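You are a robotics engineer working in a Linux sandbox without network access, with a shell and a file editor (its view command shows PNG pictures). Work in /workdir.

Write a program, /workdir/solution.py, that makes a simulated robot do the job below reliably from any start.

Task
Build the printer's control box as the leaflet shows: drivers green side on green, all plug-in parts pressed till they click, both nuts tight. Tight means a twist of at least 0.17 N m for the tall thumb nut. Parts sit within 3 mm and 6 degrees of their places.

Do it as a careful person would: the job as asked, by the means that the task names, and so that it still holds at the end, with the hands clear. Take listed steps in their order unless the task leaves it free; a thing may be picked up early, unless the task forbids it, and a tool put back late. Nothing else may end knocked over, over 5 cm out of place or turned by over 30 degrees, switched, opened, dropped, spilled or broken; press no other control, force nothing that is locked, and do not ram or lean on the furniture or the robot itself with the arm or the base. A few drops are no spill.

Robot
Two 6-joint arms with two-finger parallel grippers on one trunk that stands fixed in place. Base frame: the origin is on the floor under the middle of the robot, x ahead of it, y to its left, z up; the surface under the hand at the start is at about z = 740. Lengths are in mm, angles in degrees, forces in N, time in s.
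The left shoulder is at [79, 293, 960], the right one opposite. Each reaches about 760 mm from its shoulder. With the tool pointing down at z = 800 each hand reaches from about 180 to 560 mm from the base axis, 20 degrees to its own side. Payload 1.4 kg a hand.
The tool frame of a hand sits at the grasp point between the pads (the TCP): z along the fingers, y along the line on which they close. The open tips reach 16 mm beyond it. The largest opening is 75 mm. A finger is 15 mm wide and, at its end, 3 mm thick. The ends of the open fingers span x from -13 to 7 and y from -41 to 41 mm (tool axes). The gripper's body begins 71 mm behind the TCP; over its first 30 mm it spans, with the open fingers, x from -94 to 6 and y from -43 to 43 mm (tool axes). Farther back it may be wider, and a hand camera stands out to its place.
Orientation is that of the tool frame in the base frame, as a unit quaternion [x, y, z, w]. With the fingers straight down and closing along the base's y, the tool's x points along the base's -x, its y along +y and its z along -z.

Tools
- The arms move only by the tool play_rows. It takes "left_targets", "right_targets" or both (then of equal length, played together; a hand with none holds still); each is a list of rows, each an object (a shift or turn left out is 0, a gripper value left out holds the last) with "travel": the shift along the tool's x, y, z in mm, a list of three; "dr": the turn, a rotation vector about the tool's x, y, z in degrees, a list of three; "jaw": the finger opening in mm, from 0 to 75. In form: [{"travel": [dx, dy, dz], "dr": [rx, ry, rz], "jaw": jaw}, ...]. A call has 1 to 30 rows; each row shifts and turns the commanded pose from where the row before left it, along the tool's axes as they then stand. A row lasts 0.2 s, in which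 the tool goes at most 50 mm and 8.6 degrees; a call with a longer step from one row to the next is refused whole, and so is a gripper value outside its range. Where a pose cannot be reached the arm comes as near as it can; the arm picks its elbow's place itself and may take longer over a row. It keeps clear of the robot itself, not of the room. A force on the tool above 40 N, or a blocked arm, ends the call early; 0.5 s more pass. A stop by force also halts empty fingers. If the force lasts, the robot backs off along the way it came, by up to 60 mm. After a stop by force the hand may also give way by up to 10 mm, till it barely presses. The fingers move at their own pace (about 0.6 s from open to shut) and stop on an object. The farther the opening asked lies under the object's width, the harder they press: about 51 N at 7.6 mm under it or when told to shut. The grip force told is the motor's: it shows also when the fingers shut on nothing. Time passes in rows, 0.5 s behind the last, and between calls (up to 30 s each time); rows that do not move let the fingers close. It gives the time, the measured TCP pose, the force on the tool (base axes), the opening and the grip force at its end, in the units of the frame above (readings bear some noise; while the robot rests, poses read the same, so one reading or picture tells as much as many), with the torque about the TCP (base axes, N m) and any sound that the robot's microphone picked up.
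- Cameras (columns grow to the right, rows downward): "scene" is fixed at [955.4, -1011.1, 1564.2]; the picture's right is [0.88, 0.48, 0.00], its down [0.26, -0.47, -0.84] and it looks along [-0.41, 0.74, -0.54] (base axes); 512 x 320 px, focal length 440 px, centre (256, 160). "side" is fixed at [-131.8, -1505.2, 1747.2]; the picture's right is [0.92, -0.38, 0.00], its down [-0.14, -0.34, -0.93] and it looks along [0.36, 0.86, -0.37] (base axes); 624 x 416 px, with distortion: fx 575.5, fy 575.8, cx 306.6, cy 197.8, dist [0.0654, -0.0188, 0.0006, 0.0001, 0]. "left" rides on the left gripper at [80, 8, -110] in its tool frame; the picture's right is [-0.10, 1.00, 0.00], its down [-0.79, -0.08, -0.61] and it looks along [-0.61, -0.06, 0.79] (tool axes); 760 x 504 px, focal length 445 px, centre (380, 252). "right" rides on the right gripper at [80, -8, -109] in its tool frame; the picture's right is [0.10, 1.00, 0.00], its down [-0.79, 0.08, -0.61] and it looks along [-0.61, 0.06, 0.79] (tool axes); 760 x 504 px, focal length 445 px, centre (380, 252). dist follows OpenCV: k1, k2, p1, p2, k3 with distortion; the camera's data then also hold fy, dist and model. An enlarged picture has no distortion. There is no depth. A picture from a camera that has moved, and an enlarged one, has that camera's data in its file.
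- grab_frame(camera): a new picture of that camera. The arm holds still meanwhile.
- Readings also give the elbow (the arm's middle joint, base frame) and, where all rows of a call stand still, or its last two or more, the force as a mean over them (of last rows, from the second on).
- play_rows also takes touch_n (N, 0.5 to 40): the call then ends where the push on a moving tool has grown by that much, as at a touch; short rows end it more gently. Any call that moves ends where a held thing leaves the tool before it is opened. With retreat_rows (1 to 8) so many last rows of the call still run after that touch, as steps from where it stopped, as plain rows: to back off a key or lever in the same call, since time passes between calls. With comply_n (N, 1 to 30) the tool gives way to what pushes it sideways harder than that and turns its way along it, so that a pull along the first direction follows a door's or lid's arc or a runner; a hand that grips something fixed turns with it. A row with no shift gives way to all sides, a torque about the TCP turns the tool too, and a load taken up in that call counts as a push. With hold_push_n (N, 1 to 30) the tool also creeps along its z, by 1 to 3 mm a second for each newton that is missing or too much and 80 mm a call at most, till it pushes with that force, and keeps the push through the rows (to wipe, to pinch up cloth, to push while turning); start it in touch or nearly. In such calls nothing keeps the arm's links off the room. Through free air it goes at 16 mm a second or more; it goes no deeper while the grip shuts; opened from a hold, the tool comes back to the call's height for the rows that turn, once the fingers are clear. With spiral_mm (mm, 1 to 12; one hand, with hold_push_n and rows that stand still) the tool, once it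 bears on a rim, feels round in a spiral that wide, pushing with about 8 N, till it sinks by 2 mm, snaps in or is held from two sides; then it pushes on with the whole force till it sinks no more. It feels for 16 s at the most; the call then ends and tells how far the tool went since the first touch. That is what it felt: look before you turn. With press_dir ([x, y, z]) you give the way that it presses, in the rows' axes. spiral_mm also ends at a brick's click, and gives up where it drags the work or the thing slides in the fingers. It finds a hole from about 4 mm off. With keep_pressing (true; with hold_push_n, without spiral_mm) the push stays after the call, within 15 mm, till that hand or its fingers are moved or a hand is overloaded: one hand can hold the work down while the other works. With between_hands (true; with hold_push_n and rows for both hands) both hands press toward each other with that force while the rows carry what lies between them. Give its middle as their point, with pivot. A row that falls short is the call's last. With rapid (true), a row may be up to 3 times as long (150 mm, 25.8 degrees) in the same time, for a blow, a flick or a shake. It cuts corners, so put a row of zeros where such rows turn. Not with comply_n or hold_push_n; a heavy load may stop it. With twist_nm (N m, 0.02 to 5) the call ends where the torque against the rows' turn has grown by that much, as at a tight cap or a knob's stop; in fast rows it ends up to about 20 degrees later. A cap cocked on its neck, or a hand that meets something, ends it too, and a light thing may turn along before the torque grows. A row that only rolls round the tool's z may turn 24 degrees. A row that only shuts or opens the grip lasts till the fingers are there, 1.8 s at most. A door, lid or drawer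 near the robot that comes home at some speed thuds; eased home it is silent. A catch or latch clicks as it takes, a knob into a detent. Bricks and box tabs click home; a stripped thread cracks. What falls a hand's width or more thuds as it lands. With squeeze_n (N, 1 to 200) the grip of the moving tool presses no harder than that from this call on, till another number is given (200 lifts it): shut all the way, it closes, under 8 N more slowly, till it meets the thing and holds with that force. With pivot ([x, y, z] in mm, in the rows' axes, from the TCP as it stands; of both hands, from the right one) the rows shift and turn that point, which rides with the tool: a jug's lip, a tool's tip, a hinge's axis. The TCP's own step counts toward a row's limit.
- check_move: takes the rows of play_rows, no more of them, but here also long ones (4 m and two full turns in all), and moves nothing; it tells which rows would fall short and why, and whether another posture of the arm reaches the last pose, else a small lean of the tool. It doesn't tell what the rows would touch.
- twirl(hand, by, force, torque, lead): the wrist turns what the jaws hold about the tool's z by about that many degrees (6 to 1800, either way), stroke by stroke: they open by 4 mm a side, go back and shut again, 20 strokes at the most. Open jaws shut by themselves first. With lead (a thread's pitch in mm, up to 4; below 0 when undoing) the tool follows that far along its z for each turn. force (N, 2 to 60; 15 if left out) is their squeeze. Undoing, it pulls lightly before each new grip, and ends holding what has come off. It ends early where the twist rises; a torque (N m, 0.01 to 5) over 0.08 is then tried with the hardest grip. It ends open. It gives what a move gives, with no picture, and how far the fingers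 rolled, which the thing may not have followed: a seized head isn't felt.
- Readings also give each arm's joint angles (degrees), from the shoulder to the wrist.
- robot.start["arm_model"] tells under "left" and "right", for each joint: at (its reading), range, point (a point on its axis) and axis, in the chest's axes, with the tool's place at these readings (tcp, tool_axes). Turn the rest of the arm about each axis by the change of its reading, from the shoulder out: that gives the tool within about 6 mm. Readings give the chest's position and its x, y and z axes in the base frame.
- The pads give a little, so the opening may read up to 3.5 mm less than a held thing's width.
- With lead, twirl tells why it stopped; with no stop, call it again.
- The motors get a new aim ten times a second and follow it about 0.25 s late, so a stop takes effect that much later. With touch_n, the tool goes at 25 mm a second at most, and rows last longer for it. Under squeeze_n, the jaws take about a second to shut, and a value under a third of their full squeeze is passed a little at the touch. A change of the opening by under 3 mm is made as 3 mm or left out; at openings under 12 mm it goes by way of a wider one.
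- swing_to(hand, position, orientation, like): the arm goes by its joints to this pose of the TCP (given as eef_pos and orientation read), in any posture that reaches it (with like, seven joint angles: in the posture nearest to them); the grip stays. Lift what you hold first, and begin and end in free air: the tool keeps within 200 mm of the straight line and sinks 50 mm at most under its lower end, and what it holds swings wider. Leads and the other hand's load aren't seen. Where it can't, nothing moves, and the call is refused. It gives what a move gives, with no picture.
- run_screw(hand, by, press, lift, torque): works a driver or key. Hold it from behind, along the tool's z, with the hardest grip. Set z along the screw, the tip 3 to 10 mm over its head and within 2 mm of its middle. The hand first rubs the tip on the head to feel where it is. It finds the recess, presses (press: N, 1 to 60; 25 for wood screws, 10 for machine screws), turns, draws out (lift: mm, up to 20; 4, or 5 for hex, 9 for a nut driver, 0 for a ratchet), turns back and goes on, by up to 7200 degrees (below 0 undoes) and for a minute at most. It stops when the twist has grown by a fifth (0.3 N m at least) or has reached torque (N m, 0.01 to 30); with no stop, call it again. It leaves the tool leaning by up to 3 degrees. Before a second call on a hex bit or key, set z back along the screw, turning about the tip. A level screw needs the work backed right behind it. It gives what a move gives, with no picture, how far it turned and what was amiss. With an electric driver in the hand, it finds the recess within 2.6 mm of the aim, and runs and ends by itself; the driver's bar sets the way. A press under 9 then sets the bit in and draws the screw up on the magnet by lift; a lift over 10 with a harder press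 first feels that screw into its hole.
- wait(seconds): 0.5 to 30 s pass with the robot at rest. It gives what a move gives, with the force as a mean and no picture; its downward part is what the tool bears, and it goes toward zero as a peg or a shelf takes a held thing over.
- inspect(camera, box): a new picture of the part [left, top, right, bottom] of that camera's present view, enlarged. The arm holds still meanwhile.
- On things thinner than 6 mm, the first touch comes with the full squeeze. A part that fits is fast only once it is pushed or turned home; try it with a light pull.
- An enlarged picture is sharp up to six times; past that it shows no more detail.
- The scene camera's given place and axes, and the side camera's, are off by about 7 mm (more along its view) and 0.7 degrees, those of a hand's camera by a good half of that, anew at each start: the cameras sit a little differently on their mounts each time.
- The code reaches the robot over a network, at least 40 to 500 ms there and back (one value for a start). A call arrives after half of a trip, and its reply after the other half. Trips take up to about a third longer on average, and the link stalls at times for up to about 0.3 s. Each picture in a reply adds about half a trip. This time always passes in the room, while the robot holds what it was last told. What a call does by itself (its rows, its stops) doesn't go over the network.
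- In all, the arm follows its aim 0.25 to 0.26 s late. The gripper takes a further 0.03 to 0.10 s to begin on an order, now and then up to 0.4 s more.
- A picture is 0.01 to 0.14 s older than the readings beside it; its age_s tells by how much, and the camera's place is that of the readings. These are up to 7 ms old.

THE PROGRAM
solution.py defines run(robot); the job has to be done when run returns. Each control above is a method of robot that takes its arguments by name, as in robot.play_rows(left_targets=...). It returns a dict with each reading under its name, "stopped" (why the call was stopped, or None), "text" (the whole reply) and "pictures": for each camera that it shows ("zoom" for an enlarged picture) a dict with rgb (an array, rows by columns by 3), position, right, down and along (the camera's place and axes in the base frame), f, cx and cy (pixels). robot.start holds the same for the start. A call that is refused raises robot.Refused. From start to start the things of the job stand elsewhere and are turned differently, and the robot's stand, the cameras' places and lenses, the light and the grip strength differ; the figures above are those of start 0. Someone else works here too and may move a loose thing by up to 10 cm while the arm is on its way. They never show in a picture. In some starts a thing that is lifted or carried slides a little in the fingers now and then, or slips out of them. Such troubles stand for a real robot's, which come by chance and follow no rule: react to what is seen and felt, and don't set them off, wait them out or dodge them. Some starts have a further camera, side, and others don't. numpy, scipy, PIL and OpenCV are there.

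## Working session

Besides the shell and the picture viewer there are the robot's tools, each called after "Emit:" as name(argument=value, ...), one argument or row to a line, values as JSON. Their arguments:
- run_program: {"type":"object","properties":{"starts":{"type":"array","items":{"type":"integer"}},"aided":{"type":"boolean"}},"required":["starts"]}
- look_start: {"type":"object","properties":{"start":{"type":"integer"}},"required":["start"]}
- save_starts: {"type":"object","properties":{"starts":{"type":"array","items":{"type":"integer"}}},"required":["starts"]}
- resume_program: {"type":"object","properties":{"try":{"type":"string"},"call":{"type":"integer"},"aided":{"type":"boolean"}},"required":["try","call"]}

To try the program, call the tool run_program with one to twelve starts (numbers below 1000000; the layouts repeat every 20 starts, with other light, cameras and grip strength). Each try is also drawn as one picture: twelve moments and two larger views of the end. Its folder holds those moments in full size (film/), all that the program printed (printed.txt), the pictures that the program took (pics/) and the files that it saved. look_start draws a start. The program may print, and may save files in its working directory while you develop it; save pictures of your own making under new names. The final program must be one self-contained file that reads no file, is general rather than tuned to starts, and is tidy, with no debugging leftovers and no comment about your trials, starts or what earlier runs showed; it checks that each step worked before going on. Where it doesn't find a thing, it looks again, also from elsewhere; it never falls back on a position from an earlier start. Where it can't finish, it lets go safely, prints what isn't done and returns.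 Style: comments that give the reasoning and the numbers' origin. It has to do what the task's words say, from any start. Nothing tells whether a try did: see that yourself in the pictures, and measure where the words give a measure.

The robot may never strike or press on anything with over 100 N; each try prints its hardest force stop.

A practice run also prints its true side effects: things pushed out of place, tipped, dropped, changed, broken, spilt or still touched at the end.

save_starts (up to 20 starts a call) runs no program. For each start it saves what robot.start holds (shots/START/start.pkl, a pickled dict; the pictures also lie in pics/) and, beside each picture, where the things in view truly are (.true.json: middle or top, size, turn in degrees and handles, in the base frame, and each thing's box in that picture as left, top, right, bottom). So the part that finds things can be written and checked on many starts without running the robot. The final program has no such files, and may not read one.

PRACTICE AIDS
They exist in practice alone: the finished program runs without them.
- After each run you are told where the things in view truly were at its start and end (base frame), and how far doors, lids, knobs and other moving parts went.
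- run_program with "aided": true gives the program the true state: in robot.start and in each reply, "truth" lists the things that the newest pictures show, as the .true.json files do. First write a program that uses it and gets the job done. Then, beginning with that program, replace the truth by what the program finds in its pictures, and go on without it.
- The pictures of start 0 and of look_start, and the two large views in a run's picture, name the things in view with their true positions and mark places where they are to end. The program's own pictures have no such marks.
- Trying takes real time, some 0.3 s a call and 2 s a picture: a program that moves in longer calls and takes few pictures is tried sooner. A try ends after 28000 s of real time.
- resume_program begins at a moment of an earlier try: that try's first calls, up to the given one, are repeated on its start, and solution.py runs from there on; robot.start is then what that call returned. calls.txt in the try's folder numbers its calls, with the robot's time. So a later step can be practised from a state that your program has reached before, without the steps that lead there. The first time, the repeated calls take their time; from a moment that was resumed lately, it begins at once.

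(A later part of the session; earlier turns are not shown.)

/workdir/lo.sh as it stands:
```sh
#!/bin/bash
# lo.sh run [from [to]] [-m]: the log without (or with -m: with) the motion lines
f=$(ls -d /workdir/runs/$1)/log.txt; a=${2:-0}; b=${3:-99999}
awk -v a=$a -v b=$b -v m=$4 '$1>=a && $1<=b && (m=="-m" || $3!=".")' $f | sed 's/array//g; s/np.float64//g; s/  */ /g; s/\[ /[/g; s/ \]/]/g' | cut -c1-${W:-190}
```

```bash
cd /workdir && ./lo.sh 042_start509 395 465 | cut -c1-260 | head -120
```

```text
 396 737 holding w24 pad[4.3 -1.1 43.8] a-32 finish 8.1 onward 20.0
 396 737 == checkpoint 396 holding thumb nut
 398 743 measure l thumb nut OK q0.57 a0.88 n174 moved(tool) [0. -0. -0.] [0. 0. -0.] vs truth [0.4 -1.2 -2.6] yaw 165/158 tilt 1/1 
 399 743 measure l hood OK q0.76 a0.90 n918 moved(tool) [0.3 1.4 3.5] [0.9 0.4 2.2] vs truth [-0.4 -0.9 -2.9] yaw 73/72 tilt 1/0 
 401 746 measure l thumb nut OK q0.54 a0.88 n174 moved(tool) [0.1 -0. -0.1] [-0. 0.2 -0.] vs truth [0.5 -0. -2.2] yaw 163/155 tilt 1/1 
 402 746 measure l hood OK q0.61 a0.92 n1231 moved(tool) [-1. 0.8 -0.4] [0.1 -0.1 0.] vs truth [0.4 -0.2 -2.2] yaw 73/72 tilt 0/0 
 404 749 measure l thumb nut OK q0.53 a0.88 n174 moved(tool) [0. 0. -0.] [-0.1 -0. 0.1] vs truth [0.5 0.1 -2.8] yaw 163/155 tilt 1/1 
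 405 749 measure l hood OK q0.64 a0.93 n1092 moved(tool) [0.2 -0.3 1.] [0.2 -0.1 -0.2] vs truth [0.6 -0.8 -3.1] yaw 73/73 tilt 0/0 
 405 749 aim 7 1.1 off [-0.1 -1.1 17.3] [-0.6 0.1 0.1]
 406 751 aim 5.7 1.4 off [1.4 0.3 13.4] [0.1 -0.3 -0.1]
 407 752 aim 4.4 0.3 off [-0.1 0.3 14.3] [0.1 -0.2 -0.2]
 408 752 measure l thumb nut OK q0.52 a0.88 n174 moved(tool) [0. -0. -0.] [0. 0. -0.] vs truth [0.2 0. -1.8] yaw 162/155 tilt 0/0 
 409 752 measure l hood OK q0.68 a0.93 n1151 moved(tool) [-0.4 0.2 -0.3] [-0. 0. -0.] vs truth [0.9 -0.6 -2.8] yaw 73/72 tilt 0/0 
 409 752 aim 4.4 0.6 off [0.1 0.6 13.9] [0.1 -0.2 -0.3]
 410 755 TROUBLE the thumb nut slipped in the left hand
 414 760 identify l thumb nut OK [445.6 111.8 753.9] q0.65 a0.94 n182 low 24 vs truth [-2.5 5.8 -2.1] yaw 0/118 tilt 1/0
 414 760 pick thumb nut 0.0 left [441.5 119.8 784.9] w24 pad[0. -0. 34.] a+0
 420 773 measure l thumb nut OK q0.49 a0.91 n143 moved(tool) [0.7 -0.2 0.5] [-0.1 -0.1 0.] vs truth [-2.8 -1. -2.3] yaw 150/118 tilt 1/0 
 423 776 measure l thumb nut OK q0.45 a0.91 n147 moved(tool) [-0.2 0.1 -0.] [0.3 0.1 0.] vs truth [-2.7 -0.7 -2.3] yaw 150/118 tilt 1/0 
 430 786 TROUBLE the thumb nut slipped in the left hand
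 434 790 identify l thumb nut BAD [355.1 57.8 796.7] q0.09 a0.78 n195 low 36 vs truth [-21.9 86.6 6.9] yaw 168/9 tilt 88/0
 437 794 identify l thumb nut BAD [666.5 211. 753.9] q0.14 a0.73 n150 low -8 vs truth [208.6 84.6 -38.3] yaw -78/117 tilt 60/0
 438 794 identify l thumb nut BAD [654.4 315.6 753.9] q0.13 a0.78 n166 low -8 vs truth [196. 191. -39.7] yaw 96/117 tilt 66/0
 441 802 identify l thumb nut OK [449.7 117.3 753.9] q0.64 a0.93 n181 low 23 vs truth [-3.6 3.7 -2.5] yaw 0/117 tilt 1/0
 441 802 pick thumb nut 0.0 left [445.4 124.7 784.5] w24 pad[-0. -0. 34.] a+0
 449 817 measure l thumb nut OK q0.42 a0.81 n181 moved(tool) [0.1 -0. 0.7] [-0.1 0.7 0.] vs truth [-2.7 -0.2 -2.1] yaw 150/117 tilt 1/0 
 452 821 measure l thumb nut OK q0.39 a0.78 n186 moved(tool) [-1.5 0.3 0.7] [0. 1.1 -0.] vs truth [-2.2 1.2 -2.8] yaw 150/117 tilt 0/0 
 458 830 holding w24 pad[0.2 0.3 34.5] a+5 finish 0.2 onward 20.0
 458 830 == checkpoint 458 holding thumb nut
 460 834 measure l thumb nut BAD q0.21 a0.63 n147 moved(tool) [0. 0.3 -0.1] [0.2 -0.4 -1.] vs truth [-4.1 -4.1 -3.] yaw 163/122 tilt 1/14 
 462 834 TROUBLE the thumb nut has turned in the left hand
 465 847 holding w24 pad[-0.4 14.8 23.6] a+35 finish inf onward 20.0
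 465 847 pass 20.6 w14 pad[0. 0.7 7.7] a+135 [424.2 -95.1 882.8] [14. -64.8 -74.8]
```

```bash
cd /workdir && cat src/50_parts.py src/20_arm.py
```

```text
# ---------------------------------------------------------------------------
# The gripper and the parts. Sizes that the task doesn't give are measured in enlarged pictures.
# ---------------------------------------------------------------------------

# The fingertips reach this far beyond the TCP.
TIP = 16
# A finger's cross sections: z, least x, and the inner and outer y beyond half the opening.
SECTIONS = [(TIP, -4.8, -0.2, 1.9), (14.8, -6.3, -0.2, 2.4), (7, -13.1, 0, 3.8), (-10, -28, 0.5, 6.8),
            (-34.5, -51, 2.4, 17.2), (-58, -94, 5.6, 27.4), (-71, -94, 5.6, 27.4)]


def finger_solids(opening, play=0):
    """Both fingers in the tool's frame; with play, all that they sweep in opening by that much a side."""
    rings = [[[x, opening / 2 + y, z] for x in (least, 5.8 if z == TIP else 6.84 + z / 97)
              for y in (inner, outer + play)] for z, least, inner, outer in SECTIONS]
    return [(BLACK, np.vstack(rings[a:b]) * [1, side, 1])
            for side in (1, -1) for a, b in ((0, 3), (2, 4), (3, 5), (4, 7))]


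@functools.lru_cache(None)
def fingers(opening):
    """The fingers and their rail, as the cameras see them."""
    return Shape(finger_solids(opening) + [box(BLACK, (-94, 16), 150, (-100, -64))], step=2)


@functools.lru_cache(None)
def gripper(opening, play=0):
    """Fingers, body, wrist and camera, for clearances. Its skin is a cloud of points, each with the
    slack that it needs: an error of aim grows with the distance from the fingertips."""
    solids = finger_solids(opening, play) + [box(BLACK, (-94, 6), 86, (-170, -71)),
                                             box(BLACK, (6, 64), 30, (-135, -100)),
                                             box(BLACK, (62, 98), 46, (-128, -92))]
    shape = Shape(solids, step=50)
    skin = [(a + b) / 2 for _, corners in solids for a, b in itertools.combinations_with_replacement(corners, 2)]
    skin = np.array(skin)
    away = norm(skin - TIP * Z, axis=1) - opening / 2
    keep = np.unique((skin / (1.5 + 0.15 * away[:, None])).round() * 1000 + (away[:, None] // 12), axis=0,
                     return_index=True)[1]
    shape.skin, shape.slack = skin[keep], 0.08 * np.maximum(away[keep] - 10, 0)
    return shape


STAND = Shape([box(BLACK, (-100, PLATE[0]), 860, PLATE[1:])], step=500)


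class Grasp:
    """The tool's pose in a part's frame, the part's width there, and how far the fingertips overlap it."""

    def __init__(self, T, width, depth=4, cost=0):
        self.T, self.width, self.depth, self.cost = T, width, depth, cost

    def at(self, T):
        """The same grip, with the tool at another pose."""
        return Grasp(T, self.width, cost=self.cost)

    def likeness(self, other):
        """From 0 to 1: how far the fingers come to the same spots, and from the same side."""
        near = norm(carry(self.T, 12 * Z) - carry(other.T, 12 * Z)) < 4
        return (abs(self.T[:3, 1] @ other.T[:3, 1]) > 0.8) * (near + np.exp(-(gap(self.T, other.T)[1] / 25) ** 2)) / 2


class Kind:
    """What is known of one kind of part. In its own frame it stands as it does when built in.

    colours, area  tell its spot in a picture (mm2).
    grips          are (closing axis, width, point between the pads, how far the tips pass it, cost).
    foot, entry    a corner of what has to find its holes, and how high the part rests if that misses.
    caught         is how far it has sunk from there once it has surely found them.
    twins, mimics  are turns that change nothing, and turns that change little.
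    handed         it would go in either way round, but only one is right.
    bulk           is a coarse shape for clearances.
    lean           is how far (degrees) the tool may lean in setting the part in its place.
    phases         are the turns about its axis in which a lobed, otherwise round part may show.
    least          is the edge quality that a true fit has at the least; more edges, more chance hits.
    """

    def __init__(self, name, solids, colours, area, grips, foot=(0, 0, 0), entry=0, caught=2.7, twins=(), mimics=(),
                 handed=False, bulk=None, lean=33, phases=(0,), least=0.25, **drawing):
        self.name, self.colours, self.area, self.grips = name, colours, area, grips
        self.feet, self.entry = np.array([[x, y, 1] for x in (-1, 1) for y in (-1, 1)]) * foot, entry
        self.twins, self.mimics, self.handed = [np.eye(4), *twins], mimics, handed
        self.caught, self.lean, self.least = caught, lean, least
        self.looks = [Shape([(colour, carry(spin(degrees * Z), corners)) for colour, corners in solids], **drawing)
                      for degrees in phases]
        self.shape = self.looks[0]
        self.bulk = Shape(bulk or solids, step=3)
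        self.templates = Templates(self.shape)
        self.small = bool(self.shape.radius < LARGE)
        # About how high its middle lies over the table; most parts lie on a board of 6 mm.
        self.rise = 6 + min(self.shape.radius / 3, 20)

    def accepts(self, found):
        """Deep shade and glare spoil the colours, so good edges make up for some of those."""
        more = found.quality - self.least
        return more > 0 and found.agreement > 0.48 - min(2 * more, 0.25) and found.count > 20

    def overlap(self, T, width, within):
        """How far the fingertips, with the tool at T, have passed what the part has at both pads,
        which are that wide apart. It is 0 if a pad has nothing within so many millimetres."""
        x, y, z = carry(inv(T), self.bulk.points).T
        pads = [(x < 7.5) & (x > z - 21.5) & (np.abs(side * y - width / 2) < within) for side in (1, -1)]
        return TIP - max(z[pad].min(initial=TIP) for pad in pads)

    def pinched(self, grasp):
        """The grasp as the shut pads leave it: they centre the part and line it up."""
        T = grasp.T @ shift(12 * Z)
        axis = max((*np.eye(3), *-np.eye(3)), key=lambda axis: axis @ T[:3, 1])
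        point = next(point for _, width, point, _, _ in self.grips if width == grasp.width)
        T = pose(align(T[:3, 1], axis) @ T[:3, :3], T[:3, 3] + axis * ((point - T[:3, 3]) @ axis))
        return grasp.at(T @ shift(-12 * Z))

    def grasps(self):
        """Each grip from all sides, 15 degrees apart, where the fingers touch nothing else of the part."""
        found = []
        for (axis, width, point, depth, cost), side, degrees in itertools.product(
                self.grips, (1, -1), range(0, 360, 15)):
            along = turn(axis * degrees) @ np.roll(axis, 1)
            T = pose(np.c_[np.cross(side * axis, along), side * axis, along], point) @ shift([-1, 0, depth - TIP])
            hand = gripper(width + 1)
            if min(self.bulk.clearance(carry(T, hand.skin + Z)).min(),
                   hand.clearance(carry(inv(T), self.bulk.points) - Z).min()) > 0:
                found.append(Grasp(T, width, depth, cost))
        return found


def flip(axis, height=0):
    """Half a turn about an axis through (0, 0, height)."""
    return shift(height * Z) @ spin(180 * axis) @ shift(-height * Z)


# A driver's two rows of pins (2.54 mm pitch), the x of its four bays on the card, the card's holes,
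# and the x of the case's studs.
ROWS = ((-6.35, GREEN), (6.35, BLACK))
BAYS = (-42, -14, 14, 42)
HOLES = list(itertools.product((-59, 59), (-35, 35)))
STUDS = (-86, 86)
# A grip of this cost or more shows the part too poorly for setting it in.
IN_PASSING = 14

# The small parts have their origin where they meet their socket's top.
DRIVER = Kind(
    'motor driver',
    [box(PURPLE, 15.45, 20.3, (2.46, 4.08)), box(BLUE, 12.95, 13.87, (4.1, 6.1))]
    + [box(BLUE, around(2.99 * k, 1), 13.87, (6.1, 16.9)) for k in range(-2, 3)]
    + [box(colour, around(x, 2.75), 20.3, z) for x, colour in ROWS for z in ((0, 2.46), (4.08, 4.64))]
    + [box(GOLD, around(x, 0.73), around(2.54 * (k - 3.5), 0.73), (-6.05, 0)) for x, _ in ROWS for k in range(8)],
    (BLUE, PURPLE), (40, 2000),
    [(X, 12.95, (0, 0, 12), 4, 0), (Y, 13.87, (0, 0, 12), 4, 0),
     (X, 15.45, (0, 0, 0), 4.5, 0), (Y, 20.3, (0, 0, 0), 4.5, 0)],
    foot=(6.35, 8.9, -6.05), entry=6.05, mimics=[flip(Z)], handed=True,
    bulk=[box(BLUE, 12.95, 13.87, (4.1, 16.9)), box(PURPLE, 15.45, 20.3, (0, 4.6)), box(GOLD, 13.4, 18.5, (-6.05, 0))])

TERMINAL = Kind(
    'terminal block',
    [box(ORANGE, 21.8, 11.1, (0, 14.05), 0.65),
     (ORANGE, np.vstack([box(0, 20.35, 7.1, (-6.55, 0))[1], box(0, 19.3, 6.05, (-7.55, 0))[1][::2]]))]
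    + [box(GREY, around(5.08 * (k - 1.5), 3.44), around(y, 0.2), around(5.53, 5.2))
       for k in range(4) for y in (-5.55, 5.55)]
    + [rod(GREY, 5.08 * (k - 1.5), 0, (3.4, 13.95), (3.4, 14.15), sides=12) for k in range(4)],
    (ORANGE,), (60, 1200),
    # Held by its long faces it shows end-on to the camera, which then can't tell well how it leans.
    [(X, 21.8, (0, 0, 9.5), 4, 0), (Y, 11.1, (0, 0, 9.5), 4, 3), (X, 21.8, (0, 0, 0), 4, 0), (Y, 11.1, (0, 0, 0), 4, 4),
     (Z, 21.6, (0, 0, 3.25), 4, IN_PASSING)],
    foot=(9.7, 3, -7.55), entry=7.55, twins=[flip(Z)], mimics=[flip(X, 3.25)],
    bulk=[box(ORANGE, 21.8, 11.1, (0, 14.05)), box(ORANGE, 20.35, 7.1, (-7.55, 0))])

FUSE = Kind(
    'fuse',
    [box(RED, 19, 5, (0, 12.4), 0.4)] + [box(GREY, around(x, 5.3), 0.7, (-6.55, 0)) for x in (-4.68, 4.68)],
    (RED,), (25, 700),
    [(X, 19, (0, 0, 8), 3, 0), (X, 19, (0, 0, 1), 3, 0), (Y, 5, (0, 0, 8.5), 3.5, IN_PASSING),
     (Y, 5, (0, 0, 1), 3, IN_PASSING + 1), (Z, 18.95, (0, 0, 2.9), 3, IN_PASSING + 10)],
    foot=(7.3, 0, -6.55), entry=6.55, caught=0.4, twins=[flip(Z)], mimics=[flip(X, 6.2)],
    bulk=[box(RED, 19, 5, (0, 12.4)), box(GREY, 14.7, 0.7, (-6.55, 0))], least=0.22, sheen=[(GREY, GREEN)])

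# The knob has ten lobes; every other one of them together make a convex solid.
KNOB = np.array([turn((lobe + a) * Z) @ [11.5 + 0.5 * np.cos(np.radians(10 * a)) - bevel, 0, z]
                 for lobe in range(0, 360, 72) for a in (-9, -4, 4, 9)
                 for bevel, z in ((0.5, 31), (0, 31.5), (0, 41), (1, 42))])
NUT = Kind(
    'thumb nut',
    [rod(GOLD, 0, 0, (13, 0), (14, 0.5), (14, 32), sides=24), (GREY, KNOB), (GREY, KNOB @ turn(36 * Z)),
     rod(BLACK, 0, 0, (7, -0.1), (7, 42.1))],
    (GOLD,), (60, 1000),
    [(axis, width, (0, 0, z), depth, 0)
     for axis in (X, Y) for width, z, depth in ((14, 7, 5), (14, 21, 5), (24, 36, 6))],
    entry=9, caught=1.3, twins=[spin(degrees * Z) for degrees in range(30, 360, 30)],
    mimics=[spin(12 * Z), spin(24 * Z)],
    bulk=[rod(GOLD, 0, 0, (14, 0), (14, 31), sides=12), rod(GREY, 0, 0, (24, 31), (24, 42), sides=12)],
    phases=(0, -12, 12), sheen=[(GOLD, OLIVE)])

# The card has its origin on top of its board. A thin plate on each socket draws the socket's mouth.
SOCKETS = ([(colour, bay + x, 22, 4.2, 22, 2.5, 20.5) for bay in BAYS for x, colour in ROWS]
           + [(ORANGE, -38, -22, 24.2, 11.2, 22.2, 9.2), (BLACK, 38, -20, 21.3, 7.9, 16.7, 3.2)])
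SOCKET_TOP = 8.5
CARD = Kind(
    'card',
    [box(GREEN, 128, 80, (-1.6, 0))]
    + [box(colour, around(x, w), around(y, d), (0, SOCKET_TOP - 0.06)) for colour, x, y, w, d, _, _ in SOCKETS]
    + [box(colour, around(x, w), around(y, d), (8.3, SOCKET_TOP)) for colour, x, y, _, _, w, d in SOCKETS]
    + [rod(GREY, bay, 22, (6.1, 4.9), (6.1, 5.2)) for bay in BAYS]
    + [box(BLACK, around(3.14 * k, 1.24), around(-12, 19.7), (0, 15.9)) for k in range(-3, 4)]
    + [rod(GREY, x, y, (4.4, -0.1), (4.4, 0.06), sides=12) for x, y in HOLES],
    (GREEN,), (2500, 20000),
    [(X, 20.1, (0, -12, 9), 4, 0), (Y, 19.7, (0, -12, 9), 4, 3)],
    foot=(59, 35, -1.6), entry=6,
    bulk=[box(GREEN, 128, 80, (-1.6, 0)), box(BLACK, 101, around(22, 22), (0, SOCKET_TOP)),
          box(BLACK, 20.1, around(-12, 19.7), (0, 15.9))]
    + [box(colour, around(x, w), around(y, d), (0, SOCKET_TOP)) for colour, x, y, w, d, _, _ in SOCKETS[-2:]],
    lean=48, least=0.3, step=1.5, sheen=[(GREEN, GLARE)])

HOOD = Kind(
    'hood',
    [box(TEAL, 144, 96, (0, 34), 0.6), box(BLACK, 40, 40, (32, 46), 1.4), rod(GREY, 0, 0, (11.6, 45.9), (11.6, 46.1))]
    + [box(BLACK, around(side * x, 2), 60, (33.9, 34.1)) for side in (-1, 1) for x in range(34, 59, 6)]
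    + [rod(TEAL, x, 0, (22, 0), (22, 6), sides=24) for x in STUDS],
    (TEAL,), (4000, 40000),
    [(axis, 40, (0, 0, z), 3, cost + more) for axis, cost in ((X, 0), (Y, 3)) for z, more in ((39, 0), (41.5, 1))],
    foot=(86, 0, 0), entry=15, caught=7.5, twins=[flip(Z)],
    bulk=[box(TEAL, 144, 96, (0, 34)), box(BLACK, 40, 40, (34, 45.5)), box(TEAL, 194, 22, (0, 6))],
    lean=48, least=0.36, step=2, upright=True, sheen=[(TEAL, GLARE)])

# The case has its origin on the table, and is known by its yellow bar.
RIM = 14
CASE = Kind(
    'case',
    [box(GREY, 144, 96, (2, 6)), box(GOLD, 60, (-57, -48), (2, 12), 0.4)]
    + [box(GREY, 144, (45 * s, 48 * s), (6, RIM)) for s in (-1, 1)]
    + [box(GREY, (69 * s, 72 * s), 90, (6, RIM)) for s in (-1, 1)]
    + [box(GREY, (72 * s, 98 * s), 24, (2, RIM)) for s in (-1, 1)]
    + [rod(UNKNOWN, x, 0, (6, RIM), (6, 28), (4, 29)) for x in STUDS]
    + [rod(GREY, x, y, (8, 6), (8, 12)) for x, y in HOLES]
    + [rod(GOLD, x, y, (3.15, 12), (3.15, 16.5), (1.5, 18), sides=12) for x, y in HOLES],
    (GOLD,), (200, 1500),
    [(Y, 24, (x, 0, 9), 4, 0) for x in (-88, 88)],
    bulk=[box(BLACK, 144, (-57, 48), (0, RIM)), box(BLACK, 196, 24, (0, RIM))]
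    + [box(GREY, around(x, 6), 6, (RIM, 29)) for x in STUDS],
    lean=48, least=0.38, step=1.5, upright=True)

# The leaflet's steps in their order: which part goes on which, and its seat there.
CARD_SEAT, HOOD_SEAT, NUT_SEATS = shift(13.6 * Z), shift(RIM * Z), [shift([x, 0, 6]) for x in STUDS]
STEPS = ([(CARD, CASE, CARD_SEAT)]
         + [(DRIVER, CARD, shift([bay, 22, SOCKET_TOP])) for bay in BAYS]
         + [(TERMINAL, CARD, shift([-38, -22, SOCKET_TOP])), (FUSE, CARD, shift([38, -20, SOCKET_TOP]))]
         + [(HOOD, CASE, HOOD_SEAT)]
         + [(NUT, HOOD, seat) for seat in NUT_SEATS])


# ---------------------------------------------------------------------------
# Kinematics
# ---------------------------------------------------------------------------

TABLE = 740
DOWN = np.diag([-1.0, 1.0, -1.0])
# The arms stand on a plate: the x of its front, and the z of its underside and top.
PLATE = 152, 800, 848


class Arm:
    """One arm, with the lengths and ranges of robot.start["arm_model"]; side is 1 (left) or -1.

    The readings miss the true pose by some degrees. That is taken as an offset in each joint
    and a shift of the arm's foot, which calibrate() finds from pictures.
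    """

    SHOULDER, UPPER, FORE, KINK, WRIST = 20, 264, 245, 60, 74
    TOOL = np.array([44, 0, 166.3])
    # The elbow stays 20 degrees (8 mm) short of straight and the fifth joint 15 short of its ends,
    # since the tool is hard to steer there. The first joint keeps the arm ahead of the mast.
    LOW = np.array([-85, -88, 34, -88, 17, -118])
    HIGH = np.array([78, 118, 175, 88, 163, 118])
    # The robot keeps balls like these (x, y, z, radius) round camera, wrist, body and fingertips off itself.
    # They, the plate and the radii in clearance() are fitted to what check_move refuses.
    BALLS = np.array([[84, 0, -121, 33], [-43, 0, -200, 47], [-54, 0, -110, 50]] + [
        [x, side * y, z, radius] for side in (1, -1)
        for x, y, z, radius in ((-82, 48, -62, 32), (-44, 44, -45, 34), (-9, 45, -55, 35), (-2, 35, 5, 26))])
    HULL = BALLS[:, :3]

    def __init__(self, side):
        self.side, self.foot = side, np.array([60, 300 * side, 960.0])
        self.offsets, self.foot_shift = np.zeros(6), np.zeros(3)

    def forward(self, q):
        """The pose that is read at these joint angles."""
        R, at = np.eye(3), self.foot
        for vector, link in ((-self.side * q[0] * Z, self.SHOULDER * X), (q[1] * Y, self.UPPER * Z),
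                             ((q[2] - 90) * Y, self.FORE * X + self.KINK * Z), (q[3] * Y, self.WRIST * X)):
            R = R @ turn(vector)
            at = at + R @ link
        R = R @ turn(self.side * (q[4] - 90) * Z) @ turn(-self.side * q[5] * X) @ turn(90 * Y)
        return pose(R, at + R @ self.TOOL)

    def inverse(self, T):
        """Joint angles for a read pose, or a stack of them; beyond reach the elbow comes out straight."""
        wrist = T[..., :3, 3] - T[..., :3, :3] @ self.TOOL - self.foot
        swing = np.arctan2(wrist[..., 1], wrist[..., 0])
        out = np.stack([np.cos(swing), np.sin(swing), 0 * swing], -1)
        y, z = (((v * out).sum(-1), (v * np.cross(Z, out)).sum(-1), v[..., 2])
                for v in (T[..., :3, 1], T[..., :3, 2]))
        yaw = np.arcsin(np.clip(z[1], -1, 1))
        pitch = (np.arctan2(-z[2], z[0]) + np.pi / 2) % (2 * np.pi) - np.pi / 2
        cos, sin = np.cos(pitch), np.sin(pitch)
        roll = np.arctan2(sin * y[0] + cos * y[2], np.cos(yaw) * y[1] - np.sin(yaw) * (cos * y[0] - sin * y[2]))
        far = (wrist * out).sum(-1) - self.SHOULDER - self.WRIST * cos
        high = wrist[..., 2] + self.WRIST * sin
        a, b, c = self.UPPER, np.hypot(self.FORE, self.KINK), np.hypot(far, high)
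        lean = np.arctan2(far, high) - np.arccos(np.clip((a * a + c * c - b * b) / (2 * a * c), -1, 1))
        bend = np.arccos(np.clip((c * c - a * a - b * b) / (2 * a * b), -1, 1)) + np.arctan2(self.KINK, self.FORE)
        return np.degrees(np.stack([-self.side * swing, lean, bend, pitch - lean - bend + np.pi / 2,
                                    np.pi / 2 + self.side * yaw, -self.side * roll], -1))

    def true_pose(self, q):
        return shift(self.foot_shift) @ self.forward(q + self.offsets)

    def joints(self, T):
        """The joint readings at which the tool truly has pose T."""
        return self.inverse(shift(-self.foot_shift) @ T) - self.offsets

    def nearest(self, T):
        """The joints within their ranges that come nearest to T: the TCP keeps its place, the attitude gives way."""
        def misses(q):
            off = inv(T) @ self.true_pose(q)
            return np.r_[off[:3, 3], turn_of(off) / 3]

        wanted, bounds = self.joints(T), (self.LOW - [0, 0, 2, 0, 6, 0], self.HIGH + [0, 0, 0, 0, 6, 0])
        q = np.clip(wanted, *bounds)
        return q if (q == wanted).all() else least_squares(misses, q, bounds=bounds, method='dogbox', max_nfev=8).x

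    def placed(self, q, at):
        """The pose with the TCP at this point, and the tool standing to the arm's plane as at these joints."""
        T = self.true_pose(q)
        old, new = (turn(self.side * q[0] * Z) @ (point - self.foot) for point in (T[:3, 3], at))
        swing = heading(new) - np.degrees(np.arcsin(np.clip(old[1] / norm(new[:2]), -1, 1)))
        return pose(turn(swing * Z) @ T[:3, :3], at)

    def clearance(self, T):
        """How far the hand at this pose, or at each of a stack, is from the plate, the shoulder and the upper arm."""
        swing, lean = np.moveaxis(np.radians(self.joints(T)[..., None, :2] * [-self.side, 1]), -1, 0)
        out = np.stack([np.cos(swing), np.sin(swing), 0 * swing], -1)
        upper = np.sin(lean)[..., None] * out + np.cos(lean)[..., None] * Z
        balls = carry_each(T, self.HULL)
        x, z = balls[..., 0] - PLATE[0], np.maximum(PLATE[1] - balls[..., 2], balls[..., 2] - PLATE[2])
        gaps = [np.where((x > 0) & (z > 0), np.hypot(x, z), np.maximum(x, z))]
        for start, way, length, radius in ((self.foot, -Z, 80, 45),
                                           (self.foot + self.SHOULDER * out, upper, self.UPPER, 35)):
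            along = np.clip(((balls - start) * way).sum(-1, keepdims=True), 0, length)
            gaps.append(norm(balls - start - along * way, axis=-1) - radius)
        return (np.min(gaps, axis=0) - self.BALLS[:, 3]).min(-1)

    def cleared(self, T, least):
        """T, shifted in small steps until the hand has this much clearance."""
        for _ in range(20):
            if self.clearance(T) >= least:
                break
            poses = np.array([shift(5 * way) @ T for way in (X, Y, -Y, Z)])
            T = poses[self.clearance(poses).argmax()]
        return T

    def line(self, A, B):
        """Poses from A to B: straight, but no nearer to the robot's body than at the ends."""
        least = min(self.clearance(A), self.clearance(B), 12) - 0.1
        return [self.cleared(blend(A, B, share), least) for share in np.linspace(0, 1, int(gap(A, B)[0] / 25) + 2)[1:]]

    def room(self, T):
        """How many degrees the tightest joint has left at this true pose; below 0 it is out of reach.
        A degree is worth about 3 mm, and so the hand's clearance counts too."""
        q = self.joints(T)
        return np.minimum(np.minimum(q - self.LOW, self.HIGH - q).min(-1), 1.5 + self.clearance(T) / 3)


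def calibrate(sightings):
    """Fit both arms' errors to sightings (arm, joints, pose in the tool's frame) of one resting thing.

    Returns how far (mm) each sighting then lies from the others.
    """
    arms = list(dict.fromkeys(arm for arm, _, _ in sightings))
    arm, q, seen = sightings[0]
    start = arm.true_pose(q) @ seen

    def misses(x):
        thing, rows, doubts = start @ shift(x[:3]) @ spin(x[3:6]), [], []
        for arm, values in zip(arms, x[6:].reshape(-1, 9)):
            arm.offsets, arm.foot_shift = values[:6], values[6:]
            # The light wrist joints err most, and with the tool down the TCP is read within some mm.
            plain = pose(DOWN, arm.foot + [350, -100 * arm.side, -160])
            doubts += [arm.offsets / [1, 1, 1, 4, 4, 4], (arm.true_pose(arm.inverse(plain)) - plain)[:3, 3] / 4]
        for arm, q, seen in sightings:
            # One sighting from 330 mm is good to about 1.2 mm and 0.4 degrees.
            off = inv(thing) @ arm.true_pose(q) @ seen
            rows.append(np.r_[off[:3, 3] / 1.2, turn_of(off) / 0.4])
        return np.concatenate(rows + doubts)

    x = least_squares(misses, np.zeros(6 + 9 * len(arms))).x
    x = least_squares(misses, x, loss='cauchy', f_scale=2).x
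    return 1.2 * norm(misses(x)[:6 * len(sightings)].reshape(-1, 6)[:, :3], axis=1)
```

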